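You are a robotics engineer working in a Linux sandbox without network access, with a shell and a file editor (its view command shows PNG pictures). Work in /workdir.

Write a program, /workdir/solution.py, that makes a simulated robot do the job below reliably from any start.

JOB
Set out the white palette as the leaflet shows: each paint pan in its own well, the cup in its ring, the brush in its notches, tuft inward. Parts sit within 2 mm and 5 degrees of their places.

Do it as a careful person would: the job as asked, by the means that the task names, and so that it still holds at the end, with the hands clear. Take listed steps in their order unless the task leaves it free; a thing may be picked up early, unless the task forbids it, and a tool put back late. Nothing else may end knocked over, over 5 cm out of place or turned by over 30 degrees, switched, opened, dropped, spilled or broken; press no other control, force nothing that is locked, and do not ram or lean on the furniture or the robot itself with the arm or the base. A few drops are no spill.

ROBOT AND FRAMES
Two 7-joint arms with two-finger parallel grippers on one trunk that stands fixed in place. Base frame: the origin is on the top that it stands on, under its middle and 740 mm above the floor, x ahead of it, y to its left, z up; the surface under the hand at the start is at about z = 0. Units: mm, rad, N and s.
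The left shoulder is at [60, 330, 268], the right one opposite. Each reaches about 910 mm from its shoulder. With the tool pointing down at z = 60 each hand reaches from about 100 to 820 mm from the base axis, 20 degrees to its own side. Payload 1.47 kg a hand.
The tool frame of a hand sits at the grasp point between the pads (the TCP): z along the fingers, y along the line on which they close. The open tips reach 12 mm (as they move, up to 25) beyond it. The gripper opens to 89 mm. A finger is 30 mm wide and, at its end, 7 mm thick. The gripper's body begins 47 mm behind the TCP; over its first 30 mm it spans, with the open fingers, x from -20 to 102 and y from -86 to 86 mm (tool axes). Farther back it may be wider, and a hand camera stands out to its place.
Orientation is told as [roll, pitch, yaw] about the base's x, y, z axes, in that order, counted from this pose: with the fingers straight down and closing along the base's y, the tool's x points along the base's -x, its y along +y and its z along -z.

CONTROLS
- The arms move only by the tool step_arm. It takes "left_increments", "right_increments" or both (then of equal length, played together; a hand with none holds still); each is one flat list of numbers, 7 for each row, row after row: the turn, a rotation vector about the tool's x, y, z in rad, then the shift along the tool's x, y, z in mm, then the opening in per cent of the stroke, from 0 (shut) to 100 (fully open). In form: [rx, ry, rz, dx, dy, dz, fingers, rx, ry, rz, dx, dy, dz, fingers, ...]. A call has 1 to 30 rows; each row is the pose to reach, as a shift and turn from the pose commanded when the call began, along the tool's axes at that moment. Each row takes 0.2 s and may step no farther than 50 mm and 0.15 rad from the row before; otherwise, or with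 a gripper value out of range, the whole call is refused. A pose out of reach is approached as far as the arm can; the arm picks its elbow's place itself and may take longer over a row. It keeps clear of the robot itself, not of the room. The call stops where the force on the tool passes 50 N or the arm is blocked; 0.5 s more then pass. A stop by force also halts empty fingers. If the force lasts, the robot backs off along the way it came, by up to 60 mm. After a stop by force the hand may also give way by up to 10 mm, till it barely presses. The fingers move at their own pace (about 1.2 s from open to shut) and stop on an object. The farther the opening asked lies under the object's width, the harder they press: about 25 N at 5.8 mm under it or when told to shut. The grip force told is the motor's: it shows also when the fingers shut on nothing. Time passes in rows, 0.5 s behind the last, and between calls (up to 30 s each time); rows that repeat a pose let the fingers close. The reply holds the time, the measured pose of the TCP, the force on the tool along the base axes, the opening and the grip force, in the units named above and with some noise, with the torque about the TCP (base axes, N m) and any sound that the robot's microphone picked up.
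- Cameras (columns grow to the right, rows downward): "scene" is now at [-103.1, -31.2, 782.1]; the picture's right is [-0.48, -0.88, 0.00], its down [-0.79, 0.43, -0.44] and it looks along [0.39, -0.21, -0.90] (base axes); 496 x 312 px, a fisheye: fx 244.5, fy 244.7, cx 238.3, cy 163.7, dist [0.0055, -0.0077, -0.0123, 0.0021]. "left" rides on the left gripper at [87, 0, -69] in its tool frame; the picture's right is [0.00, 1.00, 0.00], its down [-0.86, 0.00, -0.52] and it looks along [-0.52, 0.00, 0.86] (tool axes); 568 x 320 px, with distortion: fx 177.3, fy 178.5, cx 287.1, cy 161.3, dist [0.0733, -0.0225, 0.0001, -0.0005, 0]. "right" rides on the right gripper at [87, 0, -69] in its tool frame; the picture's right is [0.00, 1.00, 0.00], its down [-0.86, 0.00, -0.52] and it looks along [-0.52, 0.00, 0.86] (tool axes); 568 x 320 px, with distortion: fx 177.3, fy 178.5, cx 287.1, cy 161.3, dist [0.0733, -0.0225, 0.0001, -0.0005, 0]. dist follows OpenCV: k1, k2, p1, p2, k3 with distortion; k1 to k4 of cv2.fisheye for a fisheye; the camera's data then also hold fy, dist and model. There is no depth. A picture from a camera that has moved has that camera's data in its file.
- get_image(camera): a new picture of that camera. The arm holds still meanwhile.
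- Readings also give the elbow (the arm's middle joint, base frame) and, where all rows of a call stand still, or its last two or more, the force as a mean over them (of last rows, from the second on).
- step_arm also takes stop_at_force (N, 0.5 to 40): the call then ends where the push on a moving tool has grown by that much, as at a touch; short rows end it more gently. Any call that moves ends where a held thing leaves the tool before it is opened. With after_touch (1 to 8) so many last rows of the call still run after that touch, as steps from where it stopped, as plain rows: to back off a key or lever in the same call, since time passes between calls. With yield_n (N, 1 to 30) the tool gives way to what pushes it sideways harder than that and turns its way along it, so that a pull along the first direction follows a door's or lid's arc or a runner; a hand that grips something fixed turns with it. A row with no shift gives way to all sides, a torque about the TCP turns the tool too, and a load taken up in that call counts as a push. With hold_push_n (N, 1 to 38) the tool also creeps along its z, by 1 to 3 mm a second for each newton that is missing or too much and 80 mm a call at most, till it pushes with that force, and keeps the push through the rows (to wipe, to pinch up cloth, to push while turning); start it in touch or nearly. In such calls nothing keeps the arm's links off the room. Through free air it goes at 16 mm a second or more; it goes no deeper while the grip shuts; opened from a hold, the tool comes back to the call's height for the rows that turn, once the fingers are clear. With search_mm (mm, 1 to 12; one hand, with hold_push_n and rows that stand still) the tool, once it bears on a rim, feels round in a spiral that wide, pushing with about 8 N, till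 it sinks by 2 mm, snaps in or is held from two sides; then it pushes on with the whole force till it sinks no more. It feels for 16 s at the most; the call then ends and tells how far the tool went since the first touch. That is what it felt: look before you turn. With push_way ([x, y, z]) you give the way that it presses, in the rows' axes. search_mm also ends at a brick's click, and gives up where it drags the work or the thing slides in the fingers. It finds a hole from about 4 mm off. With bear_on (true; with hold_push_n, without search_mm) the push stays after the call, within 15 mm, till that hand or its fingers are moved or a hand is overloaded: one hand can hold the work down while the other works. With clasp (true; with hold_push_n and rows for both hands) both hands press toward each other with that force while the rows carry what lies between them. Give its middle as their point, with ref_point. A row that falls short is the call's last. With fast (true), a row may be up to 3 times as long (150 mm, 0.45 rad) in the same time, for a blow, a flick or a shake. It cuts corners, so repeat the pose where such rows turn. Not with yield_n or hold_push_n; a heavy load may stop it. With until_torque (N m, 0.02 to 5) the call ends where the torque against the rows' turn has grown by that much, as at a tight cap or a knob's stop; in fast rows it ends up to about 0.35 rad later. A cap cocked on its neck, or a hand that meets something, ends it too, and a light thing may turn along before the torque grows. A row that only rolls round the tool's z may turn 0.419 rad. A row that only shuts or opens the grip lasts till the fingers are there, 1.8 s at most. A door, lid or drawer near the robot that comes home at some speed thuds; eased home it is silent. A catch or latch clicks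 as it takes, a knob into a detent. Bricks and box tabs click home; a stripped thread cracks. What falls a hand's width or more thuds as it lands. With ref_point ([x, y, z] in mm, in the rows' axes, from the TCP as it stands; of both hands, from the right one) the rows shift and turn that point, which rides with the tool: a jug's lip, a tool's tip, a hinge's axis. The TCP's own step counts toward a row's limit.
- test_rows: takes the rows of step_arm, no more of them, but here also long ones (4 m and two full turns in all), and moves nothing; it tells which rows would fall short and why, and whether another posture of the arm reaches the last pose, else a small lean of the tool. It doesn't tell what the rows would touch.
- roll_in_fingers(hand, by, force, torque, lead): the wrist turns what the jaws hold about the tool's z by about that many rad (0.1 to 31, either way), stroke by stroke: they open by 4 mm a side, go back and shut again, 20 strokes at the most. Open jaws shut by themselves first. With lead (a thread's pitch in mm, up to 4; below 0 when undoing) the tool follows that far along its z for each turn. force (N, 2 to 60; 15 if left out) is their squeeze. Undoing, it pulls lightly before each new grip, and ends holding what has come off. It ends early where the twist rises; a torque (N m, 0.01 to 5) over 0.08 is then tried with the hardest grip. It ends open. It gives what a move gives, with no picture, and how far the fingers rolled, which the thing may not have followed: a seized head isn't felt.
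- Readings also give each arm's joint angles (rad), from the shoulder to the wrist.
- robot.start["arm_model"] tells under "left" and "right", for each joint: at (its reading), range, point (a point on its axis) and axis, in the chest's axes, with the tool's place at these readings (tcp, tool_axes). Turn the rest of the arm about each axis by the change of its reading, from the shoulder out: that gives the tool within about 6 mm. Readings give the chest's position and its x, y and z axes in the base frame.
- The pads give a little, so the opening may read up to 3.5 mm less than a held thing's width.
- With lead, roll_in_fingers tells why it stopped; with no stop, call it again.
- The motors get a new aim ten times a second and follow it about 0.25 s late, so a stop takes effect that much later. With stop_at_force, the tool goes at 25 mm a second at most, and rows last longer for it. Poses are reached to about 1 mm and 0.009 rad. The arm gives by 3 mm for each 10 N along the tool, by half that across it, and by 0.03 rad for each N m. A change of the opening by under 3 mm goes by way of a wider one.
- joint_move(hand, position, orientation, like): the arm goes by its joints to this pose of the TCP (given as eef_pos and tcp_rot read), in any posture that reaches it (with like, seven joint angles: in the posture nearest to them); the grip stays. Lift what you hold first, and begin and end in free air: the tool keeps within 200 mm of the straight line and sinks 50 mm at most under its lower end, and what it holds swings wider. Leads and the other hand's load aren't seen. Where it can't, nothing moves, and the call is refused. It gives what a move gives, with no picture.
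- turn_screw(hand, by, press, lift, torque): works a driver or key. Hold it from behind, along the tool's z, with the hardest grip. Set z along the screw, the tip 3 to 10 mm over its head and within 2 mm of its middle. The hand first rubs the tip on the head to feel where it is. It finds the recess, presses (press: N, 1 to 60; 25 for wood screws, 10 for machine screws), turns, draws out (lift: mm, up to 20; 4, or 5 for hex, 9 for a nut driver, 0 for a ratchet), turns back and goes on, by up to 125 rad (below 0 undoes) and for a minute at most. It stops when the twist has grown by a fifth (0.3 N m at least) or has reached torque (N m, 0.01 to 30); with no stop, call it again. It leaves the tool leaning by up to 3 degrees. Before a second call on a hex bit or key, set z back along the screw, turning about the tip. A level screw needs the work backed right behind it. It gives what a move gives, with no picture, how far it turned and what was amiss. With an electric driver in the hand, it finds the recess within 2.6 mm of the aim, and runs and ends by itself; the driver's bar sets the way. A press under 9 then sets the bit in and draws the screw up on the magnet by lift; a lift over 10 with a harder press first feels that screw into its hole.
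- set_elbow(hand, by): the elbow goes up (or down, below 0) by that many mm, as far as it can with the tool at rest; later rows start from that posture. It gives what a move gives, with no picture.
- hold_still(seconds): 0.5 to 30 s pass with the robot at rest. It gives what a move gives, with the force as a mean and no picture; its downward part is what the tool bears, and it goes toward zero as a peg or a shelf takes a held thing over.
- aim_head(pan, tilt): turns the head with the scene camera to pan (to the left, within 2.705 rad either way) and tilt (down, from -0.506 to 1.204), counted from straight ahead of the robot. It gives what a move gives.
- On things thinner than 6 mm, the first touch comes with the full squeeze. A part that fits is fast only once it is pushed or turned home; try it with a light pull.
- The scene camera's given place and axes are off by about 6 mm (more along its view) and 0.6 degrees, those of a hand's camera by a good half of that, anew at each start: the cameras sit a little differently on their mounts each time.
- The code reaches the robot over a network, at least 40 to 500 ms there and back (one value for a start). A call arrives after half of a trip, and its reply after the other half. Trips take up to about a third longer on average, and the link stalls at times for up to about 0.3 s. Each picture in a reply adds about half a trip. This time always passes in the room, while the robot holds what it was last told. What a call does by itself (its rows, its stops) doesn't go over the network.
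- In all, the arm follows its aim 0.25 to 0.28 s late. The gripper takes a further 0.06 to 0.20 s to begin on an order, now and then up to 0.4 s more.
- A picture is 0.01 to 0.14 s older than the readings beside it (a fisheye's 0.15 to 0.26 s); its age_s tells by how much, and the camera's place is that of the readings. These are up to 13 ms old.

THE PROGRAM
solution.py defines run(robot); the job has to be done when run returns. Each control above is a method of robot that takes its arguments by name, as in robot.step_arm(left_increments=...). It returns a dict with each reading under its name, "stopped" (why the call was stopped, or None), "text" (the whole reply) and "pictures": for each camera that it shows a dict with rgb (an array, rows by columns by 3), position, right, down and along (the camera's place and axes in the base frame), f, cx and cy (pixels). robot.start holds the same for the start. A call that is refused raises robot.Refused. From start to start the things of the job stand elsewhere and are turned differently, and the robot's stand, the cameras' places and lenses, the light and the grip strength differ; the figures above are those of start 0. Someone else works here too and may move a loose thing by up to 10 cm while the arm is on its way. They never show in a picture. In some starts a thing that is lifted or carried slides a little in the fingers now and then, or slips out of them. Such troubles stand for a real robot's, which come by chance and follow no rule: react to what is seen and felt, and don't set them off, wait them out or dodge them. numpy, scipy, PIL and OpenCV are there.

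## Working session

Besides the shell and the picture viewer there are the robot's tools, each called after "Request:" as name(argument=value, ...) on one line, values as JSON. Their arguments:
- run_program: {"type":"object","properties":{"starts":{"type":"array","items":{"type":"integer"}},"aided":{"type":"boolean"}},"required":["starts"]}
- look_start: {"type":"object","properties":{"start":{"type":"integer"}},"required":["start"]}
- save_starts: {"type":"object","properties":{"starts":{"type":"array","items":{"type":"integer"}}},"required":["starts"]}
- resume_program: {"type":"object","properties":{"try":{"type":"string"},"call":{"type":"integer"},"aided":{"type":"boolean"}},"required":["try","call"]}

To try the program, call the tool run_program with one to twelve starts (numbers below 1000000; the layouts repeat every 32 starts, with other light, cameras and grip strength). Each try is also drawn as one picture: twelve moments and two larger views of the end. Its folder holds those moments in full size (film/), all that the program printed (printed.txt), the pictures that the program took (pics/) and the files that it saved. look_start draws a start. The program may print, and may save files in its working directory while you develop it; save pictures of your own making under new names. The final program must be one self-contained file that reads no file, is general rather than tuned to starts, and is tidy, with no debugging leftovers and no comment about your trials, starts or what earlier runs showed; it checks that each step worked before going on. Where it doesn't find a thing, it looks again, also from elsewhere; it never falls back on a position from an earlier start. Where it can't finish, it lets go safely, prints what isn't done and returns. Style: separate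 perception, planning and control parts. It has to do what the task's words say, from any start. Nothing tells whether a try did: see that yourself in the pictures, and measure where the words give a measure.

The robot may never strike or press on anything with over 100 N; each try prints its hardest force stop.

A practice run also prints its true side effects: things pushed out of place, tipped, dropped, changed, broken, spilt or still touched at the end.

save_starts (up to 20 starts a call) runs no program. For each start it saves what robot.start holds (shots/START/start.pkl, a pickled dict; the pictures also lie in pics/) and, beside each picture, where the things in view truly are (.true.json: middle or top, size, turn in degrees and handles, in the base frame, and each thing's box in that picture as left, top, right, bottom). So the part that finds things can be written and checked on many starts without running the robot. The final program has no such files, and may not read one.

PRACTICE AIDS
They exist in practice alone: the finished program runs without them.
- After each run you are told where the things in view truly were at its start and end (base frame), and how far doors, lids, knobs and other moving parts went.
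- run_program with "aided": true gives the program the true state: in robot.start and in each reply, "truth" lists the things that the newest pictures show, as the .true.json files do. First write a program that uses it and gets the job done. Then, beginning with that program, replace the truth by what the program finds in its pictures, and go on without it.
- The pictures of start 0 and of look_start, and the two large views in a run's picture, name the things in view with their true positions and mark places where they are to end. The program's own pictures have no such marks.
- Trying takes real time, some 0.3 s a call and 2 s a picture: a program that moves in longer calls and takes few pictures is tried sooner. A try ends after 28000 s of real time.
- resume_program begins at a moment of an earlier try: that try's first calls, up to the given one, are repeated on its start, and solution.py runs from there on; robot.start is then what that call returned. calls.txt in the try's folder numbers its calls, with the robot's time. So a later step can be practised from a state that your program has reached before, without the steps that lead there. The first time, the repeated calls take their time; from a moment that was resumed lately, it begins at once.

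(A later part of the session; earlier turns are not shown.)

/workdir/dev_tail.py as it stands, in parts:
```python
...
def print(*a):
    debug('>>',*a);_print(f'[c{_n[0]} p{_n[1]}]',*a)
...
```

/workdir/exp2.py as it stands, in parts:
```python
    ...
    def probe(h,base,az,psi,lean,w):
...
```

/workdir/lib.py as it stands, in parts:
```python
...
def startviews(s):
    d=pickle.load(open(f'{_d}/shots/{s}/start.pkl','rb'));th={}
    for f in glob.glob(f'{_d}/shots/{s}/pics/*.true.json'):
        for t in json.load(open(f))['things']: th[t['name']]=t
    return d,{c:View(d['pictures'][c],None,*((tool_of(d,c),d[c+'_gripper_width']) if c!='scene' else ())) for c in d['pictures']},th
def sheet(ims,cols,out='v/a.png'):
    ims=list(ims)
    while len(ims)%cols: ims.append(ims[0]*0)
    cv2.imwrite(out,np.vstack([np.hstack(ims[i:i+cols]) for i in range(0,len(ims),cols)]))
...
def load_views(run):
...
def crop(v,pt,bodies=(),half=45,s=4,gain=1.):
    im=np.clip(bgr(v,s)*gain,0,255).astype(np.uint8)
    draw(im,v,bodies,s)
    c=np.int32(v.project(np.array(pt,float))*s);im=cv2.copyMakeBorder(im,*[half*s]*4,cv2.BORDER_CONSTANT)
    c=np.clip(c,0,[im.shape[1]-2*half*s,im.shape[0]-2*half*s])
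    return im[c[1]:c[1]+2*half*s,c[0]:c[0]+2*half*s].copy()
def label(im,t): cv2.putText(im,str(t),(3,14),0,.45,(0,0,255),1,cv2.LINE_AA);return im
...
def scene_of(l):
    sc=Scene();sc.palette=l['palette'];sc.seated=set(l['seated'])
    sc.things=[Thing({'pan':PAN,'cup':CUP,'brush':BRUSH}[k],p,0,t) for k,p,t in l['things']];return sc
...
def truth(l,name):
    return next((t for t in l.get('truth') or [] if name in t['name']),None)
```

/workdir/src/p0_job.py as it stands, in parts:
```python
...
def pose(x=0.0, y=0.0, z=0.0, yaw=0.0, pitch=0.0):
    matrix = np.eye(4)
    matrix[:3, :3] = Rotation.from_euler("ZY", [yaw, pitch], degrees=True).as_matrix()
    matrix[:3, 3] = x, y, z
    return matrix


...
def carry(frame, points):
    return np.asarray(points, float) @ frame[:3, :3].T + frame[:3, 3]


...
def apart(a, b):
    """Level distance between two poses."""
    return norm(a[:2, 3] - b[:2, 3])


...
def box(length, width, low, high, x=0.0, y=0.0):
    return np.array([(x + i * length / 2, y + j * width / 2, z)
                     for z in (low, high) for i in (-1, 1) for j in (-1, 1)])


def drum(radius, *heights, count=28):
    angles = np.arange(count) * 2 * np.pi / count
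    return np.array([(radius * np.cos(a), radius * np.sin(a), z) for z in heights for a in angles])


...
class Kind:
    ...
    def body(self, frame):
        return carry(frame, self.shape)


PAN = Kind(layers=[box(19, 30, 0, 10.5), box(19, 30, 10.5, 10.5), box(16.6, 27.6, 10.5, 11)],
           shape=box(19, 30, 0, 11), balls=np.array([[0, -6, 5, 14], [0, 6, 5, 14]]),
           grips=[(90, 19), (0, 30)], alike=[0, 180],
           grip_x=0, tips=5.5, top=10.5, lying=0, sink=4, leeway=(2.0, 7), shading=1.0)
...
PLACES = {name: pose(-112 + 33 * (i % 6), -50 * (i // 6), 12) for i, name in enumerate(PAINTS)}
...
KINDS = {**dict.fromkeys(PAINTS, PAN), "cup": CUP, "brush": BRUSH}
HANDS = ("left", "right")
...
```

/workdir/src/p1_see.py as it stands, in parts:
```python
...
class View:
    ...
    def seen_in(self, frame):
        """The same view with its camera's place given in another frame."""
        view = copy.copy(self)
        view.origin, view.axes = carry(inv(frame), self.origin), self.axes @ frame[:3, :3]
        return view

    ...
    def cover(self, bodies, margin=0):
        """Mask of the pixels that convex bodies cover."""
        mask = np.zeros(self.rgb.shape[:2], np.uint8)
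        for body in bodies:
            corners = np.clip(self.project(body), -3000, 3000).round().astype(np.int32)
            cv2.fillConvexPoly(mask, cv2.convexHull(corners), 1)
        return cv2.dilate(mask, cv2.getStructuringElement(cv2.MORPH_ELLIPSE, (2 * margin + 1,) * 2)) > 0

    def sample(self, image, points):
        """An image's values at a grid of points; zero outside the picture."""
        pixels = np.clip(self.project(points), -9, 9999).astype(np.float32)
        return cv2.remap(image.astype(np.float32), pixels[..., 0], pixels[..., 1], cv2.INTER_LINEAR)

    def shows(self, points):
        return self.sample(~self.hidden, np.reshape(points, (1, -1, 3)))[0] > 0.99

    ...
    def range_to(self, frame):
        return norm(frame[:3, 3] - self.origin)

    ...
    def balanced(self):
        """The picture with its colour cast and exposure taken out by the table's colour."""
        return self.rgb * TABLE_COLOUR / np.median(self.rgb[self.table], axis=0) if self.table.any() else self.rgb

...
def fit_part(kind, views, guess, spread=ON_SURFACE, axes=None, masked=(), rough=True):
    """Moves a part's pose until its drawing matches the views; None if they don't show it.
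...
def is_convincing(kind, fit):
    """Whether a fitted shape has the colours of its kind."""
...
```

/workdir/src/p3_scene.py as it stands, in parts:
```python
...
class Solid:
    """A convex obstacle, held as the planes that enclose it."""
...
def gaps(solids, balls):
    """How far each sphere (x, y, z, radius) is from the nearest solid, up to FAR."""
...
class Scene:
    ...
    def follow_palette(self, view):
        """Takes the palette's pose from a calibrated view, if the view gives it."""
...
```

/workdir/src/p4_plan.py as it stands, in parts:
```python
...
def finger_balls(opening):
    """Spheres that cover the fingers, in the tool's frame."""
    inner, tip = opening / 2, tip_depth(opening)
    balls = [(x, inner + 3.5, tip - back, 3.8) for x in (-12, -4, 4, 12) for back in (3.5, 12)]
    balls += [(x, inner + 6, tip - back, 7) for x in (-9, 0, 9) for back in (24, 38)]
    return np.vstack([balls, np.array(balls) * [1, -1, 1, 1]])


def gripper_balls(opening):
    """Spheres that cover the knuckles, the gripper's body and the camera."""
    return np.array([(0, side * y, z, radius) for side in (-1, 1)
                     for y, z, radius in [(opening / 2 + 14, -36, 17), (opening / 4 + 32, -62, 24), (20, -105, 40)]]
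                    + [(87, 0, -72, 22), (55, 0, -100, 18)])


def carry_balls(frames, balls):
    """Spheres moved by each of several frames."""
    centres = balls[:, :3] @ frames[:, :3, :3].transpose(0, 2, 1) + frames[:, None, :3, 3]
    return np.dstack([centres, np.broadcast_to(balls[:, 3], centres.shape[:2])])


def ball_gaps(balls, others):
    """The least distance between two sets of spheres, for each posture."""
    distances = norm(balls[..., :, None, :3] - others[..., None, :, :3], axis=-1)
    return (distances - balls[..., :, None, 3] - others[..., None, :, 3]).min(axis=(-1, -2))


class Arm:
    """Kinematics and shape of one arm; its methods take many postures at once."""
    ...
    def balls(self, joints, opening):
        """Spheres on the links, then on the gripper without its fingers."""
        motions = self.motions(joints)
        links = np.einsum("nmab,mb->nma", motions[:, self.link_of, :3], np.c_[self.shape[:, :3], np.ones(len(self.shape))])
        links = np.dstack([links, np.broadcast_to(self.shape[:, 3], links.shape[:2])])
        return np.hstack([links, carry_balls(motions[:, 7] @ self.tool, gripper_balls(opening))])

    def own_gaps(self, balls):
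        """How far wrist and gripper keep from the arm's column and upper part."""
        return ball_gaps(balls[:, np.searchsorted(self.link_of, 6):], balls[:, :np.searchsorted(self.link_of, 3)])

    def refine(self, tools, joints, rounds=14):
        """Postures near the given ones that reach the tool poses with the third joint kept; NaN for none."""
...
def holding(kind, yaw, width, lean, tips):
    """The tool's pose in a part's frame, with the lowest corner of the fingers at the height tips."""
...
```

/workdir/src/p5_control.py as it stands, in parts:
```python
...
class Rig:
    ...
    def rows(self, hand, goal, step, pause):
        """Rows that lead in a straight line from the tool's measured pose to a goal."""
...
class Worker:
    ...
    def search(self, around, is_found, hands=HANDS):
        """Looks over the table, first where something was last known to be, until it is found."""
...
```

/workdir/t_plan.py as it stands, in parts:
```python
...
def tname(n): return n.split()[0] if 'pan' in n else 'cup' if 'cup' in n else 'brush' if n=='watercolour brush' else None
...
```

```bash
cd /workdir; cat exp2.py; cat t_plan.py; cat lib.py; cat rep.py; ls runs; python - <<'E'
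import pickle
d=[]
f=open('runs/012_start1/probe.pkl','rb')
try:
    while True: d.append(pickle.load(f))
except EOFError: pass
print(len(d), type(d[0]))
x=d[0] if len(d)>1 else d[0][0]
print(x)
E
```

```text
import re
def work(self):
    rig,sc,P=self.rig,self.scene,self.planner
    for camera,picture in rig.robot.start["pictures"].items(): sc.room.add(rig.view(camera,picture))
    for hand in HANDS: rig.rise(hand,max(350-rig.tool(hand)[2,3],0),40)
    self.park();out=[]
    global LIMIT;LIMIT=9999
    def probe(h,base,az,psi,lean,w):
        T0=rig.tool(h);rows=[]
        ds=np.r_[230,np.arange(180,67,-4)]
        for d in ds:
            G=pose(*base,az)@pose(d)@holding(PAN,psi,19,lean,4);c=inv(T0)@G
            rows+=[*Rotation.from_matrix(c[:3,:3]).as_rotvec(),*c[:3,3],100*w/STROKE]
        try: t=rig.robot.test_rows(**{h+'_increments':[float(x) for x in rows]})['text']
        except rig.robot.Refused as e: t='REF '+str(e)
        out.append((h,tuple(base),az,psi,lean,w,t,rig.joints('left'),rig.joints('right')))
    for h,base,az,leans,ws in(('right',P.arms['left'].base,-40,(-25,0,12,25,35,45,55,65),(33,)),('right',P.arms['left'].base,-40,(0,45),(60,)),('left',P.arms['left'].base,-40,(0,25,45,-25),(33,))):
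      if h=='left': self.park()
      for psi in range(0,360,30 if h=='left' or ws[0]>50 else 15):
        G=pose(*base,az)@pose(280,0,130)@holding(PAN,psi,19,0,4)
        st=P.stances(h,G[None],33)[0]
        try: self.travel(st)
        except Setback as e: print(psi,e);continue
        for w in ws:
            rig.set_fingers(h,w) if abs(rig.opening(h)-w)>3 else 0
            for lean in leans: probe(h,base,az,psi,lean,w)
      pickle.dump(out,open('probe.pkl','wb'))
Worker.work=work
from lib import *
def tname(n): return n.split()[0] if 'pan' in n else 'cup' if 'cup' in n else 'brush' if n=='watercolour brush' else None
def truth_scene(s):
    d,V,th=startviews(s);sc=Scene()
    for v in V.values(): sc.room.add(v)
    t=th['watercolour palette'];r=sc.room
    x,y=r.grid.xy[...,0],r.grid.xy[...,1]
    r.bare|=(x<345)&(x>-30)&(y<r.left)
    sc.move_palette(pose(*t['centre'][:2],0,t['yaw']));N={}
    for n,t in th.items():
        k=tname(n)
        if k: N[k]=Thing(KINDS[k],pose(*t['centre'][:2],15 if k=='brush' else 0,0 if k=='cup' else t['yaw']+(90 if k=='brush' else 0)));sc.things.append(N[k])
    return d,sc,N
if __name__=='__main__':
  for s in map(int,sys.argv[1:]):
    d,sc,N=truth_scene(s);P=Planner(d,sc);t0=time.time();o=[]
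    hands=[h for h in HANDS if len(P.viewpoints(h,carry(sc.palette,[0,0,16]),(185,260),(90,62)))>=6]
    for n in PLACES:
        if n not in N: continue
        g=P.grip(N[n],sc.place(n),hands);rel=''
        if g is None: g=P.relay(N[n],sc.place(n),hands);rel='RELAY'
        if g is None: o.append(f'{n} NONE {N[n].pose[:2,3]}')
        elif g.cost>2.5 or rel: o.append(f'{n} {rel} {N[n].pose[:2,3]} {g.take.hand} w{g.width} lean {tilt_of(g.take.tool@TOOL_DOWN):.0f} c {g.take.cost:.1f}+{g.put.cost:.1f}')
        sc.things.remove(N[n]);sc.seated.add(n)
    print(s,hands,len(N),round(time.time()-t0),'s',*o,sep=' | ')
import glob,os
_d=os.path.dirname(os.path.abspath(__file__))
exec(compile(''.join(open(f).read() for f in sorted(glob.glob(_d+'/src/p*.py'))),'sol','exec'))
import pickle,json,time,sys
np.set_printoptions(precision=2,suppress=True,linewidth=170)
def tool_of(r,h):
    T=np.eye(4);T[:3,:3]=Rotation.from_euler('xyz',r[h+'_tcp_rot']).as_matrix();T[:3,3]=r[h+'_eef_pos'];return T@TOOL_DOWN
def logview(l,lens=None):
    h=l['cam'];return View(l['pic'],lens,tool_of(l['last'],h),l['last'][h+'_gripper_width'])
def startviews(s):
    d=pickle.load(open(f'{_d}/shots/{s}/start.pkl','rb'));th={}
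    for f in glob.glob(f'{_d}/shots/{s}/pics/*.true.json'):
        for t in json.load(open(f))['things']: th[t['name']]=t
    return d,{c:View(d['pictures'][c],None,*((tool_of(d,c),d[c+'_gripper_width']) if c!='scene' else ())) for c in d['pictures']},th
def sheet(ims,cols,out='v/a.png'):
    ims=list(ims)
    while len(ims)%cols: ims.append(ims[0]*0)
    cv2.imwrite(out,np.vstack([np.hstack(ims[i:i+cols]) for i in range(0,len(ims),cols)]))
def bgr(v,s=1): return cv2.resize(np.ascontiguousarray(v.picture['rgb'][...,::-1]),None,fx=s,fy=s,interpolation=cv2.INTER_CUBIC)
def draw(im,v,bodies,s=1,col=(0,255,255)):
    for b in bodies:
        uv=np.clip((v.project(b)+.5)*s-.5,-3000,3000);cv2.polylines(im,[cv2.convexHull(np.int32(uv*16))],True,col,1,cv2.LINE_AA,4)
def load_views(run):
    L=[]
    with open(f'{_d}/runs/{run}/views.pkl','rb') as f:
        while True:
            try: L.append(pickle.load(f))
            except EOFError: break
    for l in L:
        h=l['cam']
        l['v']=View(l['pic']) if h=='scene' else View(l['pic'],l['lens'].copy(),tool_of(l['last'],h),l['last'][h+'_gripper_width'],l['load'])
    return L
def crop(v,pt,bodies=(),half=45,s=4,gain=1.):
    im=np.clip(bgr(v,s)*gain,0,255).astype(np.uint8)
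    draw(im,v,bodies,s)
    c=np.int32(v.project(np.array(pt,float))*s);im=cv2.copyMakeBorder(im,*[half*s]*4,cv2.BORDER_CONSTANT)
    c=np.clip(c,0,[im.shape[1]-2*half*s,im.shape[0]-2*half*s])
    return im[c[1]:c[1]+2*half*s,c[0]:c[0]+2*half*s].copy()
def label(im,t): cv2.putText(im,str(t),(3,14),0,.45,(0,0,255),1,cv2.LINE_AA);return im
def debug(*a): pass
def scene_of(l):
    sc=Scene();sc.palette=l['palette'];sc.seated=set(l['seated'])
    sc.things=[Thing({'pan':PAN,'cup':CUP,'brush':BRUSH}[k],p,0,t) for k,p,t in l['things']];return sc
def recalibrate(L,verbose=True):
    first=next(i for i,l in enumerate(L) if l['things']);out={}
    for h in HANDS:
        ls=[l for l in L[:first] if l['cam']==h and l['palette'] is not None][-5:]
        if len(ls)<4: continue
        lens=[l for l in L[:first+12] if l['cam']==h][-1]['lens'].copy()
        for l in ls: l['v'].lens=lens
        sc=Scene();f=fit_palette([l['v'] for l in ls],L[first]['palette'],sc,(8,6,4,3,2,1.5),True)
        if verbose: print(h,f.holds,f.pose[:2,3],round(yaw_of(f.pose),2),f.lens*[1,1,1,1e3,1e3,1e3,100,1,1])
        for l in L:
            if l['cam']==h: l['v'].lens=f.lens
    return first
def truth(l,name):
    return next((t for t in l.get('truth') or [] if name in t['name']),None)
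import sys,re,glob,pickle,numpy as np
for run in sys.argv[1:]:
  for d in sorted(glob.glob(f'/workdir/runs/{run}*')):
    print('==',d.split('/')[-1]);out=[];cur=''
    for l in open(d+'/debug.txt'):
        l=re.sub(r'array|np\.float64','',l.rstrip());t=l.split('] ',1)[-1] if l.startswith('[c') else l;c=l.split(']')[0][1:]
        if t.startswith('TAKE'):
            m=re.match(r'TAKE (\w+) \[(.*?)\] (\S+) (\w+) w (\d+) lean (\d+) cost (\S+) (\S+) things (\d+)',t);out.append(cur);cur=f"{c} {m[1]} {[round(float(x)) for x in m[2].split()]} {m[4][0]} w{m[5]} l{m[6]}"
        elif t.startswith('seat '): cur+=' |'+('' if '(0, 0)' in t else t[t.index('('):])
        elif t.startswith(('lower','pressed')): v=re.search(r'\[(.*?)\]',t)[1].split();cur+=(' ' if t[0]=='l' else '>')+','.join(v)
        elif t.startswith(('press ','POSTURE')): pass
        elif t.startswith('fit '):
            m=re.match(r'fit (\w+) (\d) (None|\(\(\[(.*?)\]\), \(\[(.*?)\]\), (\S+), (\w+))',t)
            cur+=f" {'FIT' if m[2]=='1' else m[1][:3]}"+(f"({','.join(m[4].split())}{'' if m[7]=='True' else ' UNCONV '+t[-50:]})" if m[4] else ' None')
        elif t.startswith('survey ['): print(c,t[:t.index('{')],t[t.rindex('}')+1:])
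        else: out.append(cur);cur=c+' '+t[:130]
    print('\n'.join(x for x in out+[cur] if x))
002_start1
003_start0
004_start0
005_start0
006_start0
007_start0
008_start0
008_start1
009_start3
009_start6
010_start0
010_start6
011_start1
011_start2
011_start4
011_start5
012_start1
1 <class 'list'>
('right', (np.float64(59.768), np.float64(329.924), np.float64(0.0)), -40, 0, -25, 33, 'right hand would fall short: row 1, 2, 3, 4, 5, 6, 7, 8, 9, 10, 11, 12, 13, 14, 15, 16, 17, 18, 19, 20, 21, 22, 23, 24, 25, 26, 27, 28, 29, 30 (row 1: the arm would meet the other arm; short by 6.0 mm and 0.017 rad; no clear posture reaches the last pose from here)', array([-0.003, -0.588,  0.003,  2.164,  0.   ,  1.567,  0.   ]), array([ 1.11 ,  0.253,  0.044,  1.925, -0.014,  0.963, -1.281]))
```

```bash
cd /workdir; cat > t14.py <<'E'
from lib import *
import re
D=pickle.load(open('runs/012_start1/probe.pkl','rb'))
ds=np.r_[230,np.arange(180,67,-4)]
R=[]
for h,base,az,psi,lean,w,t,ql,qr in D:
    m=re.search(r'row (\d+): (.*?); short by ([\d.]+) mm and ([\d.]+)',t)
    if not m: R.append((h,psi,lean,w,None,t[:60],0));continue
    R.append((h,psi,lean,w,ds[int(m[1])-1],m[2],float(m[3])))
if __name__=='__main__':
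  from collections import Counter
  print(Counter(r[5] for r in R))
  for h,w in(('right',33),('right',60),('left',33)):
    print(h,w)
    leans=sorted({r[2] for r in R if r[0]==h and r[3]==w});print('     ',leans)
    for psi in sorted({r[1] for r in R if r[0]==h and r[3]==w}):
        print(psi,[f"{r[4]}{'' if 'meet' in r[5] else '*'}+{r[6]:.0f}" for l in leans for r in R if r[:4]==(h,psi,l,w)])
E
python t14.py; python - <<'E'
import pickle
D=pickle.load(open('/workdir/runs/012_start1/probe.pkl','rb'))
print(set(d[6][d[6].find('('):][:200] for d in D[::9]))
E
```

```text
Counter({"the arm would meet the robot's body": 152, 'the arm would meet the other arm': 79, 'the arm is stretched': 20, 'joint 4 at its end (1 is at the shoulder)': 11, 'joint 7 at its end (1 is at the shoulder)': 1, 'joint 4, 7 at its end (1 is at the shoulder)': 1})
right 33
      [-25, 0, 12, 25, 35, 45, 55, 65]
0 ['230+6', '172+5', '152+6', '124+6', '100+6', '88+6', '88+5', '88+4']
15 ['230+12', '164+7', '148+7', '124+6', '104+3', '92+7', '92+6', '92+5']
30 ['230+9', '144+3', '132+4', '116+5', '100+5', '100+5', '100+4', '96+7']
45 ['180+43', '128+4', '116+7', '108+4', '104+4', '100+7', '100+6', '100+5']
60 ['180+15', '136+5', '128+6', '120+3', '108+4', '104+5', '152*+5', '230*+16']
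75 ['160+6', '144+3', '140+5', '132+7', '128+4', '172*+5', '230*+17', '230*+37']
90 ['136+7', '144+3', '144+3', '144+3', '140+6', '230*+6', '230*+30', '230*+49']
105 ['124+4', '140+4', '144+4', '148+5', '156*+4', '230*+12', '230*+36', '230*+54']
120 ['104+5', '136+3', '144+3', '152+3', '160*+5', '230*+12', '230*+35', '230*+52']
135 ['100+6', '124+4', '140+4', '160+4', '176+4', '230*+4', '230*+28', '230*+45']
150 ['96+6', '124+5', '152+7', '180+18', '180+37', '230+12', '230+41', '230+43']
165 ['92+4', '124+5', '164+4', '180+40', '230+21', '230+40', '230+55', '230+67']
180 ['92+4', '124+5', '172+3', '230+6', '230+33', '230+51', '230+64', '230+75']
195 ['96+5', '124+4', '172+4', '230+10', '230+35', '230+52', '230+66', '230+77']
210 ['100+6', '124+4', '172+5', '230+9', '230+33', '230+50', '230+64', '230+75']
225 ['104+5', '124+4', '172+3', '180+43', '230+17', '230+32', '230+42', '230+25']
240 ['116+6', '136+4', '164+3', '180+15', '180+9', '156+3', '164+4', '160+4']
255 ['132+7', '144+3', '152+4', '160+7', '144+6', '144+6', '144+3', '140+3']
270 ['144+4', '144+4', '140+7', '140+3', '132+6', '124+6', '116+4', '180+9']
285 ['148+4', '140+4', '132+7', '124+4', '112+4', '104+5', '104+3', '100+6']
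300 ['144+6', '128+5', '120+4', '108+5', '104+3', '100+7', '104+4', '100+5']
315 ['156+4', '124+3', '116+6', '112+3', '100+5', '100+4', '96+6', '96+5']
330 ['180+18', '152+6', '140+7', '124+3', '104+3', '96+3', '92+6', '92+5']
345 ['180+39', '172+4', '152+6', '128+3', '100+6', '88+5', '88+4', '84+6']
right 60
      [0, 45]
0 ['172+5', '88+4']
30 ['144+3', '104+5']
60 ['144+3', '116+3']
90 ['152+5', '230*+6']
120 ['132+7', '230*+12']
150 ['124+4', '230+23']
180 ['124+4', '230+51']
210 ['124+4', '230+49']
240 ['140+7', '168+4']
270 ['152+6', '128+6']
300 ['128+7', '112+4']
330 ['152+6', '92+7']
left 33
      [-25, 0, 25, 45]
0 ['230+68', '180+30', '144+4', '88+5']
30 ['230*+35', '176+4', '116+5', '96+7']
60 ['180+30', '172+4', '120+5', '104+4']
90 ['140+4', '172+4', '144+4', '140+4']
120 ['104+4', '172+4', '180*+21', '156+5']
150 ['96+6', '172+4', '230*+35', '230*+81']
180 ['92+4', '172+4', '230*+46', '230*+91']
210 ['100+6', '172+4', '230*+35', '230*+79']
240 ['120+5', '172+4', '180*+25', '152+7']
270 ['144+3', '172+4', '136+7', '128+3']
300 ['180*+23', '172+4', '108*+5', '100+6']
330 ['230*+55', '180+28', '120+7', '92+6']
{"(row 17: the arm would meet the robot's body; short by 5.0 mm and 0.0 rad; no clear posture reaches the last pose from here)", '(row 1: the arm is stretched; short by 54.0 mm and 0.419 rad; no clear posture reaches the last pose from here)', '(row 1: the arm would meet the other arm; short by 49.0 mm and 0.279 rad; no clear posture reaches the last pose from here)', '(row 4: the arm is stretched; short by 5.0 mm and 0.0 rad; no clear posture reaches the last pose from here)', "(row 6: the arm would meet the robot's body; short by 7.0 mm and 0.0 rad; no clear posture reaches the last pose from here)", "(row 7: the arm would meet the robot's body; short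 by 4.0 mm and 0.0 rad; no clear posture reaches the last pose from here)", '(row 1: the arm is stretched; short by 30.0 mm and 0.209 rad; no clear posture reaches the last pose from here)', "(row 21: the arm would meet the robot's body; short by 3.0 mm and 0.0 rad; no clear posture reaches the last pose from here)", "(row 12: the arm would meet the robot's body; short by 4.0 mm and 0.0 rad; no clear posture reaches the last pose from here)", "(row 24: the arm would meet the robot's body; short by 4.0 mm and 0.0 rad; no clear posture reaches the last pose from here)", '(row 1: the arm would meet the other arm; short by 35.0 mm and 0.157 rad; no clear posture reaches the last pose from here)', "(row 9: the arm would meet the robot's body; short by 5.0 mm and 0.0 rad; no clear posture reaches the last pose from here)", "(row 4: the arm would meet the robot's body; short by 4.0 mm and 0.0 rad; no clear posture reaches the last pose from here)", "(row 20: the arm would meet the robot's body; short by 4.0 mm and 0.0 rad; no clear posture reaches the last pose from here)", "(row 22: the arm would meet the robot's body; short by 6.0 mm and 0.0 rad; no clear posture reaches the last pose from here)", "(row 14: the arm would meet the robot's body; short by 4.0 mm and 0.0 rad; no clear posture reaches the last pose from here)", "(row 25: the arm would meet the robot's body; short by 5.0 mm and 0.0 rad; no clear posture reaches the last pose from here)", "(row 17: the arm would meet the robot's body; short by 4.0 mm and 0.0 rad; no clear posture reaches the last pose from here)", '(row 1: the arm would meet the other arm; short by 6.0 mm and 0.017 rad; no clear posture reaches the last pose from here)', "(row 11: the arm would meet the robot's body; short by 4.0 mm and 0.0 rad; no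 clear posture reaches the last pose from here)", "(row 19: the arm would meet the robot's body; short by 3.0 mm and 0.0 rad; no clear posture reaches the last pose from here)", "(row 17: the arm would meet the robot's body; short by 7.0 mm and 0.0 rad; no clear posture reaches the last pose from here)", '(row 1: the arm would meet the other arm; short by 50.0 mm and 0.279 rad; no clear posture reaches the last pose from here)', "(row 8: the arm would meet the robot's body; short by 5.0 mm and 0.0 rad; no clear posture reaches the last pose from here)", "(row 2: the arm would meet the robot's body; short by 30.0 mm and 0.0 rad; no clear posture reaches the last pose from here)", '(row 16: the arm would meet the other arm; short by 5.0 mm and 0.0 rad; no clear posture reaches the last pose from here)', '(row 6: the arm would meet the other arm; short by 4.0 mm and 0.0 rad; no clear posture reaches the last pose from here)', '(row 1: the arm would meet the other arm; short by 42.0 mm and 0.279 rad; no clear posture reaches the last pose from here)'}
```

```bash
cd /workdir; cat > t15.py <<'E'
from t14 import *
d,V,th=startviews(1);arms={h:Arm(h,d) for h in HANDS}
for h,psi,lean,w,dd,why,sh in R:
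    if dd is None or 'meet' not in why or sh>8 or dd==230 or h=='left' or psi>180: continue
    G=pose(dd+sh)@holding(PAN,psi,19,lean,4)
    fb=carry_balls(G[None],finger_balls(w))[0];gb=carry_balls(G[None],gripper_balls(w))[0]
    f=norm(fb[:,:2],axis=1)-fb[:,3];g=norm(gb[:,:2],axis=1)-gb[:,3]
    if psi%30==0: print(psi,lean,w,dd+sh,why[-9:],'tcp',G[:3,3].round(),'fing %.0f z%.0f'%(f.min(),fb[f.argmin(),2]),'grip',g.round().astype(int),'z%.0f'%gb[g.argmin(),2])
E
python t15.py; python - <<'E'
import sys;sys.path.insert(0,'/workdir')
from t_plan import *
for s in range(16):
    d,V,th=startviews(s);arms={h:Arm(h,d) for h in HANDS};o=[]
    for n,t in th.items():
        k=tname(n)
        if not k: continue
        for h,a in arms.items():
            v=np.array(t['centre'][:2])-a.base[:2];r=norm(v);az=np.degrees(np.arctan2(v[1],v[0]))
            if r<150: o.append((round(r),k,h[0],'az',round(az),'rel',round((t['yaw']-az+90)%180-90)))
    print(s,sum(tname(n) is not None for n in th),sorted(o))
E
```

```text
0 0 33 177.0 ot's body tcp [177.   0.  29.] fing 162 z8 grip [163 158 138 163 158 138  68 104] z101
0 12 33 158.0 ot's body tcp [157.   0.  31.] fing 138 z13 grip [150 150 140 150 150 140  64 106] z120
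0 25 33 130.0 ot's body tcp [130.   0.  33.] fing 109 z18 grip [132 138 136 132 138 136  60 105] z135
0 35 33 106.0 ot's body tcp [110.   0.  33.] fing 86 z22 grip [117 127 131 117 127 131  58 104] z141
0 45 33 94.0 ot's body tcp [101.   0.  32.] fing 76 z25 grip [113 127 137 113 127 137  69 115] z144
0 55 33 93.0 ot's body tcp [104.   0.  30.] fing 78 z28 grip [120 136 151 120 136 151  91 136] z143
0 65 33 92.0 ot's body tcp [108.   0.  28.] fing 82 z29 grip [126 145 164 126 145 164 114 157] z137
30 0 33 147.0 ot's body tcp [147.   0.  29.] fing 122 z29 grip [147 147 118 117 108  98  62  85] z101
30 12 33 136.0 ot's body tcp [135.  -1.  31.] fing 107 z13 grip [141 145 124 112 108 106  60  90] z120
30 25 33 121.0 ot's body tcp [121.   0.  33.] fing 91 z18 grip [134 142 130 107 109 115  61  97] z135
30 35 33 105.0 ot's body tcp [108.   2.  33.] fing 76 z22 grip [125 136 131 101 107 118  61 101] z141
30 45 33 105.0 ot's body tcp [111.   4.  32.] fing 78 z25 grip [132 146 147 109 119 135  80 122] z144
30 55 33 104.0 ot's body tcp [114.   6.  30.] fing 79 z28 grip [138 154 161 115 128 150 100 142] z143
30 65 33 103.0 ot's body tcp [116.   8.  28.] fing 83 z29 grip [143 161 172 122 137 162 121 162] z137
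60 0 33 141.0 ot's body tcp [141.   0.  29.] fing 110 z29 grip [151 153 119  99  84  84 101 105] z91
60 12 33 134.0 ot's body tcp [133.  -1.  31.] fing 102 z32 grip [147 151 122  96  85  90  94 103] z92
60 25 33 123.0 ot's body tcp [123.   0.  33.] fing 92 z18 grip [140 147 125  91  86  97  85 102] z135
60 35 33 112.0 ot's body tcp [114.   3.  33.] fing 82 z22 grip [134 143 128  87  87 103  80 103] z141
60 45 33 109.0 ot's body tcp [113.   6.  32.] fing 80 z25 grip [135 147 138  91  95 115  85 115] z144
90 -25 33 143.0 other arm tcp [143.  -0.  33.] fing 114 z32 grip [157 161 129  97  82  91 158 152] z89
90 0 33 147.0 ot's body tcp [147.   0.  29.] fing 118 z29 grip [160 163 127 100  83  87 149 139] z91
90 12 33 147.0 ot's body tcp [147.  -1.  31.] fing 118 z44 grip [161 164 128 100  83  89 141 133] z92
90 25 33 147.0 ot's body tcp [147.   0.  33.] fing 118 z32 grip [161 165 133 101  86  95 133 129] z89
90 35 33 146.0 ot's body tcp [146.   4.  33.] fing 117 z32 grip [161 166 138 101  89 101 126 129] z83
120 -25 33 109.0 ot's body tcp [109.  -0.  33.] fing 78 z18 grip [126 133 112  78  74  84 167 157] z89
120 0 33 139.0 other arm tcp [139.   0.  29.] fing 108 z29 grip [149 151 117  97  82  82 175 155] z91
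120 12 33 147.0 other arm tcp [148.  -1.  31.] fing 115 z42 grip [155 155 117 101  83  80 171 149] z134
120 25 33 155.0 other arm tcp [155.   0.  33.] fing 121 z41 grip [159 158 118 104  83  79 162 141] z128
150 -25 33 102.0 ot's body tcp [102.  -0.  33.] fing 72 z18 grip [115 123 111  89  92  97 183 170] z65
150 0 33 129.0 other arm tcp [129.   0.  29.] fing 104 z29 grip [130 129 100 100  90  80 187 161] z134
150 12 33 159.0 other arm tcp [160.  -1.  31.] fing 133 z42 grip [155 150 114 123 108  92 202 172] z134
180 -25 33 96.0 ot's body tcp [96. -0. 33.] fing 75 z18 grip [ 99 105 102  99 105 102 184 171] z65
180 0 33 129.0 other arm tcp [129.   0.  29.] fing 115 z8 grip [116 111  91 116 111  91 194 166] z134
180 12 33 175.0 other arm tcp [176.  -0.  31.] fing 159 z42 grip [155 144 116 155 144 116 225 191] z134
0 0 60 177.0 ot's body tcp [177.   0.  29.] fing 165 z12 grip [165 159 138 165 159 138  68 104] z101
0 45 60 92.0 ot's body tcp [99.  0. 32.] fing 81 z28 grip [115 127 135 115 127 135  67 113] z144
30 0 60 147.0 ot's body tcp [147.   0.  29.] fing 117 z32 grip [156 151 118 114 106  98  62  85] z101
30 45 60 109.0 ot's body tcp [115.   4.  32.] fing 80 z28 grip [144 153 151 111 122 139  84 126] z144
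60 0 60 147.0 ot's body tcp [147.   0.  29.] fing 105 z32 grip [169 165 125  94  85  90 106 111] z91
60 45 60 119.0 ot's body tcp [123.   6.  32.] fing 79 z28 grip [157 162 147  93 100 124  95 125] z57
90 0 60 157.0 ot's body tcp [157.   0.  29.] fing 114 z32 grip [184 180 137  96  86  97 157 148] z91
120 0 60 139.0 other arm tcp [139.   0.  29.] fing 97 z32 grip [161 157 117  86  77  82 175 155] z91
150 0 60 128.0 other arm tcp [128.   0.  29.] fing 99 z32 grip [138 133  99  96  88  79 186 160] z134
180 0 60 128.0 other arm tcp [128.   0.  29.] fing 117 z12 grip [118 112  90 118 112  90 193 165] z134
0 13 [(135, 'brown', 'l', 'az', -47, 'rel', 33)]
1 14 [(91, 'pink', 'l', 'az', -29, 'rel', 17), (138, 'yellow', 'l', 'az', -54, 'rel', -52), (141, 'blue', 'r', 'az', 65, 'rel', 56)]
2 14 [(126, 'red', 'l', 'az', -64, 'rel', -5)]
3 13 []
4 14 [(101, 'yellow', 'l', 'az', -25, 'rel', 38)]
5 14 [(108, 'red', 'r', 'az', 37, 'rel', -60), (127, 'cup', 'l', 'az', -100, 'rel', -59)]
6 14 []
7 14 [(144, 'yellow', 'l', 'az', 38, 'rel', 49), (145, 'teal', 'r', 'az', 71, 'rel', 43)]
8 14 [(122, 'green', 'l', 'az', -7, 'rel', -88)]
9 14 [(116, 'red', 'r', 'az', 40, 'rel', -33), (147, 'grey', 'l', 'az', -45, 'rel', 33)]
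10 11 [(144, 'beige', 'l', 'az', -78, 'rel', -41)]
11 14 [(107, 'green', 'l', 'az', 53, 'rel', 21), (140, 'purple', 'l', 'az', 11, 'rel', -1)]
12 13 []
13 13 []
14 13 [(118, 'green', 'r', 'az', 2, 'rel', -86)]
15 14 [(101, 'brown', 'l', 'az', -17, 'rel', -11), (142, 'beige', 'l', 'az', -63, 'rel', -78)]
```

```bash
cd /workdir; cat > t15.py <<'E'
from t14 import *
d,V,th=startviews(1);arms={h:Arm(h,d) for h in HANDS}
col=Solid(drum(78,0,150)+arms['left'].base)
out=[]
for (h,psi,lean,w,dd,why,sh),e in zip(R,D):
    if dd is None or 'meet' not in why or sh>8 or dd==230: continue
    G=pose(*e[1],e[2])@pose(dd+sh)@holding(PAN,psi,19,lean,4)
    a=arms[h];q,ok=a.refine(G[None],np.array([e[7] if h=='left' else e[8]]),30)
    B=a.balls(q,w);fb=carry_balls(G[None],finger_balls(w))
    n=len(a.link_of);i2=np.searchsorted(a.link_of,2)
    f=gaps([col],fb).min();g=gaps([col],B[:,n:-2]).min();c=gaps([col],B[:,-2:]).min();l=gaps([col],B[:,i2+2:n]).min()
    o=ball_gaps(B,arms['left'].balls(np.array([e[7]]),89))[0] if h=='right' else a.own_gaps(B)[0]
    out.append((h[0],psi,lean,w,dd+sh,why[-9:],*np.round([f,g,c,l,o]).astype(int).tolist(),bool(ok[0])))
for o in out:
    f,g,c,l,x=o[6:11]
    if f>1.5 and min(g,c,l,x)>5: print('LOOSE',*o)
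for o in out:
    if o[2]>=35 and (o[1]<=60 or o[1]>=300) and o[0]=='r': print(*o)
E
python t15.py
```

```text
LOOSE r 0 65 33 92.0 ot's body 3 48 36 80 59 True
LOOSE r 15 65 33 97.0 ot's body 3 47 39 80 63 True
LOOSE r 30 65 33 103.0 ot's body 4 44 41 80 66 True
LOOSE r 45 65 33 105.0 ot's body 2 34 39 80 58 True
LOOSE r 60 12 33 134.0 ot's body 24 7 16 32 15 True
LOOSE r 60 25 33 123.0 ot's body 14 8 7 42 30 True
LOOSE r 60 45 33 109.0 ot's body 2 13 8 67 31 True
LOOSE r 75 -25 33 166.0 other arm 56 20 71 39 10 True
LOOSE r 75 12 33 145.0 ot's body 36 9 43 36 19 True
LOOSE r 75 25 33 139.0 ot's body 30 11 34 45 34 True
LOOSE r 75 35 33 132.0 ot's body 24 11 27 52 35 True
LOOSE r 90 25 33 147.0 ot's body 38 8 52 38 29 True
LOOSE r 90 35 33 146.0 ot's body 38 11 48 47 34 True
LOOSE r 240 -25 33 122.0 ot's body 13 7 80 42 30 True
LOOSE r 255 -25 33 139.0 ot's body 30 11 80 45 34 True
LOOSE r 255 25 33 167.0 other arm 57 21 72 40 11 True
LOOSE r 270 -25 33 148.0 ot's body 39 9 77 39 32 True
LOOSE r 270 0 33 148.0 ot's body 40 6 62 31 15 True
LOOSE r 285 65 33 106.0 ot's body 2 9 24 80 32 True
LOOSE r 300 55 33 108.0 ot's body 2 19 20 80 42 True
LOOSE r 300 65 33 105.0 ot's body 2 23 30 80 45 True
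LOOSE r 30 45 60 109.0 ot's body 2 32 6 80 30 True
LOOSE r 60 0 60 147.0 ot's body 26 7 27 30 14 True
LOOSE r 90 0 60 157.0 ot's body 35 8 69 39 23 True
LOOSE r 240 0 60 147.0 ot's body 26 7 80 30 14 True
LOOSE r 240 45 60 172.0 other arm 43 6 59 26 28 True
LOOSE r 270 0 60 158.0 ot's body 36 9 71 40 24 True
LOOSE l 60 25 33 125.0 ot's body 16 10 9 44 21 False
LOOSE l 90 45 33 144.0 ot's body 35 12 44 60 37 True
LOOSE l 240 -25 33 125.0 ot's body 16 10 80 44 21 False
r 0 35 33 106.0 ot's body 8 38 -20 73 4 True
r 0 45 33 94.0 ot's body -2 34 -9 80 15 True
r 0 55 33 93.0 ot's body 0 41 13 80 37 True
r 0 65 33 92.0 ot's body 3 48 36 80 59 True
r 15 35 33 107.0 ot's body 3 33 -17 69 6 True
r 15 45 33 99.0 ot's body -3 34 -4 80 20 True
r 15 55 33 98.0 ot's body -1 40 17 80 41 True
r 15 65 33 97.0 ot's body 3 47 39 80 63 True
r 30 35 33 105.0 ot's body -3 23 -16 65 7 True
r 30 45 33 105.0 ot's body -1 31 2 80 26 True
r 30 55 33 104.0 ot's body 0 37 21 80 46 True
r 30 65 33 103.0 ot's body 4 44 41 80 66 True
r 45 35 33 108.0 ot's body -1 16 -9 60 15 True
r 45 45 33 107.0 ot's body 0 22 5 80 29 True
r 45 55 33 106.0 ot's body 0 28 19 80 45 True
r 45 65 33 105.0 ot's body 2 34 39 80 58 True
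r 60 35 33 112.0 ot's body 4 7 1 50 25 True
r 60 45 33 109.0 ot's body 2 13 8 67 31 True
r 300 35 33 107.0 ot's body -1 4 -3 48 20 True
r 300 45 33 107.0 ot's body 0 11 5 67 29 True
r 300 55 33 108.0 ot's body 2 19 20 80 42 True
r 300 65 33 105.0 ot's body 2 23 30 80 45 True
r 315 35 33 105.0 ot's body -3 13 -12 56 12 True
r 315 45 33 104.0 ot's body -3 19 2 77 26 True
r 315 55 33 102.0 ot's body -3 25 18 80 41 True
r 315 65 33 101.0 ot's body 0 32 35 80 54 False
r 330 35 33 107.0 ot's body 0 23 -15 65 9 True
r 330 45 33 99.0 ot's body -6 24 -4 79 20 True
r 330 55 33 98.0 ot's body -4 31 16 80 40 True
r 330 65 33 97.0 ot's body -1 38 37 80 60 True
r 345 35 33 106.0 ot's body 3 30 -20 71 5 True
r 345 45 33 93.0 ot's body -8 26 -10 80 14 True
r 345 55 33 92.0 ot's body -6 33 12 80 35 True
r 345 65 33 90.0 ot's body -4 39 34 80 56 True
r 0 45 60 92.0 ot's body 3 36 -11 80 13 True
r 30 45 60 109.0 ot's body 2 32 6 80 30 True
r 60 45 60 119.0 ot's body 1 13 18 74 39 True
r 300 45 60 116.0 ot's body -1 12 14 75 36 True
r 330 45 60 99.0 ot's body -9 24 -4 79 20 True
```

```bash
cd /workdir; python rep.py 011_start4 | cut -c1-170 | tail -45; python rep.py 011_start5 | cut -c1-150 | grep -v "^c[0-9]* p[0-9]* [a-z]* \[" | head -20
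```

```text
c425 p84 >> cup: no free way was found
c425 p84 cup [67, 160, 0] r w40 l12
c426 p84 >> cup: no free way was found
c426 p84 cup [67, 160, 0] r w40 l12
c427 p84 >> cup: no free way was found
c427 p84 cup [67, 160, 0] l w40 l25 | 0.6,0.2,1.2>-0.1,-0.2,0.9 FIT(0.,,,-1.7,,0.)
c450 p87 brush [383, -197, 15] l w9 l0 | -0.6,-1.1,4.8>-0.9,0.1,-0.1 FIT(-2.5,,-0.8,,0.) bru(-3.1,,-0.7,,0.5)
c479 p93 brush [336, 43, 28] r w9 l0 | -0.4,0.,0. FIT(-0.4,,-1.,,,0.) ora(0.5,,-0.4,,-1.) red(0.5,,-0.,,,-1.2) pin(0.8,,-0.3,,-0.8) pur(-0.3,,0.6,,-1.3) blu(0.2,,0.2,,-0.
c507 p99 yellow [150, 287, 0] r w30 l12
c510 p99 REFUSED joint_move it found no way there; nothing moved
c510 p99 >> yellow: joint_move was refused: it found no way there; nothing moved
c510 p99 yellow [150, 287, 0] r w19 l45
c513 p99 REFUSED joint_move it found no way there; nothing moved
c513 p99 >> yellow: joint_move was refused: it found no way there; nothing moved
c513 p99 yellow [150, 287, 0] r w19 l25
c515 p99 REFUSED joint_move it found no way there; nothing moved
c515 p99 >> yellow: joint_move was refused: it found no way there; nothing moved
c515 p99 yellow [150, 287, 0] r w30 l25
c519 p99 REFUSED joint_move it found no way there; nothing moved
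c519 p99 >> yellow: joint_move was refused: it found no way there; nothing moved
c519 p99 yellow [150, 287, 0] l w19 l45
c524 p99 REFUSED joint_move it found no way there; nothing moved
c524 p99 >> yellow: joint_move was refused: it found no way there; nothing moved
c524 p99 yellow [150, 287, 0] l w30 l45
c527 p99 REFUSED joint_move it found no way there; nothing moved
c527 p99 >> yellow: joint_move was refused: it found no way there; nothing moved
c527 p99 yellow [150, 287, 0] r w19 l35
c531 p99 REFUSED joint_move it found no way there; nothing moved
c531 p99 >> yellow: joint_move was refused: it found no way there; nothing moved
c531 p99 grey [236, -26, 16] l w30 l0
c541 p100 >> grey: the fingers did not close on it
c542 p100 grey [236, -27, 16] l w30 l0
c550 p101 >> grey: the fingers did not close on it
c551 p101 grey [236, -26, 16] l w30 l0
c559 p102 >> grey: the fingers did not close on it
c560 p102 grey [236, -26, 16] l w30 l0
c568 p103 >> grey: the fingers did not close on it
c569 p103 grey [237, -27, 16] l w30 l0
c577 p104 >> grey: the fingers did not close on it
c578 p104 grey [237, -26, 16] l w30 l0
c586 p105 >> grey: the fingers did not close on it
c587 p105 grey [236, -26, 16] l w30 l0
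c595 p106 >> grey: the fingers did not close on it ora(0.5,,-0.3,,-0.8) red(0.5,,-0.,,,-1.1) pin(0.8,,-0.3,,-0.7) pur(-0.2,,0.6,,-1.1) blu(0.1,,0.3,,0.3) tea(0.6,,-0.1,,-
c609 p109 >> Not in place: yellow, grey
c609 p109 >> palette [284.7  -4.1] -90.0 cpu 158 clock 1028.3
== 011_start5
c95 p28 REFUSED joint_move it found no way there; nothing moved
c95 p28 >> red: joint_move was refused: it found no way there; nothing moved
c101 p28 REFUSED joint_move it found no way there; nothing moved
c101 p28 >> red: joint_move was refused: it found no way there; nothing moved
c105 p28 REFUSED joint_move it found no way there; nothing moved
c105 p28 >> red: joint_move was refused: it found no way there; nothing moved
c107 p28 REFUSED joint_move it found no way there; nothing moved
c107 p28 >> red: joint_move was refused: it found no way there; nothing moved
c112 p28 REFUSED joint_move it found no way there; nothing moved
c112 p28 >> red: joint_move was refused: it found no way there; nothing moved
c115 p28 REFUSED joint_move it found no way there; nothing moved
c115 p28 >> red: joint_move was refused: it found no way there; nothing moved
c120 p28 REFUSED joint_move it found no way there; nothing moved
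c120 p28 >> red: joint_move was refused: it found no way there; nothing moved
c316 p55 REFUSED joint_move it found no way there; nothing moved
c316 p55 >> cup: joint_move was refused: it found no way there; nothing moved
c383 p65 >> red: the fingers did not close on it
c387 p66 TEST left hand would fall short: row 1, 2, 3 (row 1: the arm would meet the robot's body; short by 6.0 mm and 0.0 rad; no clear po
c387 p66 >> red: the grip is out of reach
```

```bash
cd /workdir; cat > t16.py <<'E'
from lib import *
ims=[]
for run in ('011_start4','011_start1','011_start5','011_start2'):
    L=load_views(run);rows=[]
    for i,l in enumerate(L):
        if l['cam']=='scene' or l['palette'] is None or i<20 or i%4: continue
        v=l['v'];sc=scene_of(l);sc.follow_palette(v)
        if v.palette is None: continue
        vv=v.seen_in(v.palette)
        for n in ('grey','black'):
            if not vv.shows(PAN.body(PLACES[n])).all() or vv.range_to(PLACES[n])>330 or (len(v.load) and v.sample(v.cover(v.load,4),(v.palette@PLACES[n])[:3,3][None,None])[0,0]): continue
            t=truth(l,n);there=t is not None and apart(pose(*t['centre']),v.palette@PLACES[n])<3
            f=fit_part(PAN,[vv],PLACES[n],masked=[KINDS[o].body(PLACES[o]) for o in sc.seated-{n}],rough=False)
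            if f: rows.append((there,n,i,round(vv.range_to(PLACES[n])),round(f.score,2),f.colours.mean(1).round(),bool(is_convincing(PAN,f))))
    print(run)
    for r in sorted(rows,key=lambda r:r[:2]):
        if r[0] or r[-1] or r[2]%16==0: print(*r)
E
python t16.py
```

```text
Traceback (most recent call last):
  File "/workdir/t16.py", line 7, in <module>
    v=l['v'];sc=scene_of(l);sc.follow_palette(v)
                            ~~~~~~~~~~~~~~~~~^^^
  File "sol", line 766, in follow_palette
  File "sol", line 745, in move_palette
  File "sol", line 667, in rebuild
ValueError: zero-size array to reduction operation maximum which has no identity
```

```bash
cd /workdir; sed -i 's/    sc=Scene();sc.palette=l\[.palette.\];sc.seated/    sc=Scene();sc.room.bare[:170,:]=True;sc.room.rebuild();sc.palette=l["palette"];sc.seated/' lib.py; python t16.py
```

```text
011_start4
False black 24 244 0.69 [164. 299. 146.] True
False black 32 172 0.81 [175. 195. 180.] False
False black 48 155 0.94 [205. 129. 180.] False
False grey 24 227 0.72 [160. 264. 160.] True
False grey 32 185 0.86 [209.  95. 167.] False
False grey 48 163 0.84 [147. 161. 160.] False
True black 88 270 0.89 [121. 251.  66.] True
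True black 92 297 0.86 [ 94. 296.  61.] True
True black 96 239 0.97 [ 83. 177.  54.] True
True black 100 168 0.97 [ 98. 189.  47.] True
True black 104 168 0.96 [ 97. 183.  48.] True
True grey 72 178 0.71 [ 59. 158.  96.] True
True grey 76 258 0.82 [101. 230. 132.] True
True grey 88 247 0.86 [-179.  429.   99.] False
True grey 92 294 0.85 [ 97. 229. 149.] True
True grey 96 242 0.84 [ 95. 158. 116.] True
True grey 100 182 0.8 [101. 161. 106.] True
True grey 104 182 0.83 [ 98. 163. 108.] True
True grey 108 264 0.81 [ 48. 253. 114.] True
011_start1
False black 32 157 0.94 [241.  90. 181.] False
False black 48 168 0.94 [178. 170. 250.] False
False grey 32 157 0.93 [256.  73. 177.] False
False grey 48 166 0.9 [ 84. 185. 246.] False
True black 64 263 0.82 [107. 167. 101.] True
True black 68 224 0.98 [ 26. 232.  67.] True
True black 72 232 0.98 [112. 213.  61.] True
True black 76 249 0.95 [ 94. 196.  54.] True
True grey 64 240 0.89 [-107.  300.  124.] True
True grey 68 230 0.92 [105. 160. 108.] True
True grey 72 236 0.94 [114. 216. 137.] True
True grey 76 230 0.87 [ 63. 176. 118.] True
011_start5
False black 48 156 0.64 [109. 139. 172.] False
False grey 32 184 0.83 [197. 120. 171.] False
False grey 48 164 0.89 [188.  69. 148.] False
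True black 68 221 0.96 [111. 179.  50.] True
True grey 60 248 0.83 [185.  32. 161.] False
True grey 68 233 0.9 [ 98. 171. 117.] True
011_start2
False black 160 170 0.8 [159. 186. 174.] False
False grey 160 183 0.8 [194.  98. 166.] False
```

```bash
cd /workdir; cat > t16.py <<'E'
from lib import *
ims=[]
for run in ('011_start4','011_start1','011_start5','011_start2','010_start0','010_start6'):
    L=load_views(run);rows={True:[],False:[]}
    for i,l in enumerate(L):
        if l['cam']=='scene' or l['palette'] is None or i<20 or i%2: continue
        v=l['v'];sc=scene_of(l);sc.follow_palette(v)
        if v.palette is None: continue
        vv=v.seen_in(v.palette)
        for n in ('grey',):
            if not vv.shows(PAN.body(PLACES[n])).all() or vv.range_to(PLACES[n])>330 or (len(v.load) and v.sample(v.cover(v.load,4),(v.palette@PLACES[n])[:3,3][None,None])[0,0]): continue
            t=truth(l,n);there=t is not None and apart(pose(*t['centre']),v.palette@PLACES[n])<3
            ring=carry(PLACES[n]@pose(z=4),np.vstack([drum(1,0,count=4)*[1,8,1]+[s*16.5,0,0] for s in(-1,1)]+[drum(1,0,count=4)*[6,1,1]+[0,s*21,0] for s in(-1,1)]))
            white=np.percentile(vv.sample(vv.balanced.mean(2),ring[None])[0],75)
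            mid=np.median(vv.sample(vv.balanced.mean(2),carry(PLACES[n],box(6,12,8,9))[None]))
            rows[there].append(round(float(mid/white),2))
            if there and len(rows[there])==1 or not there and len(rows[there])==3: ims.append(label(crop(vv,PLACES[n][:3,3],half=35),f'{run} {there}'))
    print(run,rows)
sheet(ims,5)
E
python t16.py
```

```text
011_start4 {True: [0.68, 0.69, 0.66, 0.67, 0.72, 0.7, 0.69, 0.67, 0.66, 0.69, 0.67, 0.69], False: [0.83, 0.54, 0.69, 0.8, 0.64, 0.89, 0.83, 0.94, 0.78]}
011_start1 {True: [0.84, 0.65, 0.71, 0.6, 0.65, 0.66, 0.72, 0.7], False: [0.88, 0.71, 0.74, 0.9, 0.9, 0.8, 0.92, 0.89, 0.79]}
011_start5 {True: [0.83, 0.69, 0.67, 0.62, 0.66, 0.64], False: [0.88, 0.91, 0.85, 0.85, 0.68, 0.68, 0.83, 0.6, 0.83]}
011_start2 {True: [], False: [0.9, 0.86, 0.85, 0.63]}
010_start0 {True: [0.86, 0.66, 0.68, 0.72, 0.59, 0.63, 0.64, 0.68, 0.72, 0.7, 0.73, 0.71, 0.73, 0.66, 0.63, 0.63, 0.63, 0.64, 0.68, 0.73, 0.73, 0.68, 0.72, 0.76, 0.74, 0.76, 0.75, 0.77, 0.72, 0.67, 0.73], False: [0.88, 0.65, 0.87, 0.82, 0.88, 0.82, 0.75, 0.66]}
010_start6 {True: [0.65, 0.69, 0.66, 0.68, 0.67, 0.73, 0.68, 0.69, 0.58, 0.67, 0.7, 0.71, 0.71, 0.7, 0.72, 0.69, 0.73, 0.72, 0.66, 0.67, 0.66, 0.63, 0.67, 0.66, 0.66, 0.68, 0.68, 0.68, 0.68, 0.67, 0.69, 0.68, 0.73], False: [0.86, 0.91, 0.68, 0.84, 0.89, 0.8, 0.7, 0.9, 0.86, 0.87, 0.87, 0.82]}
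```

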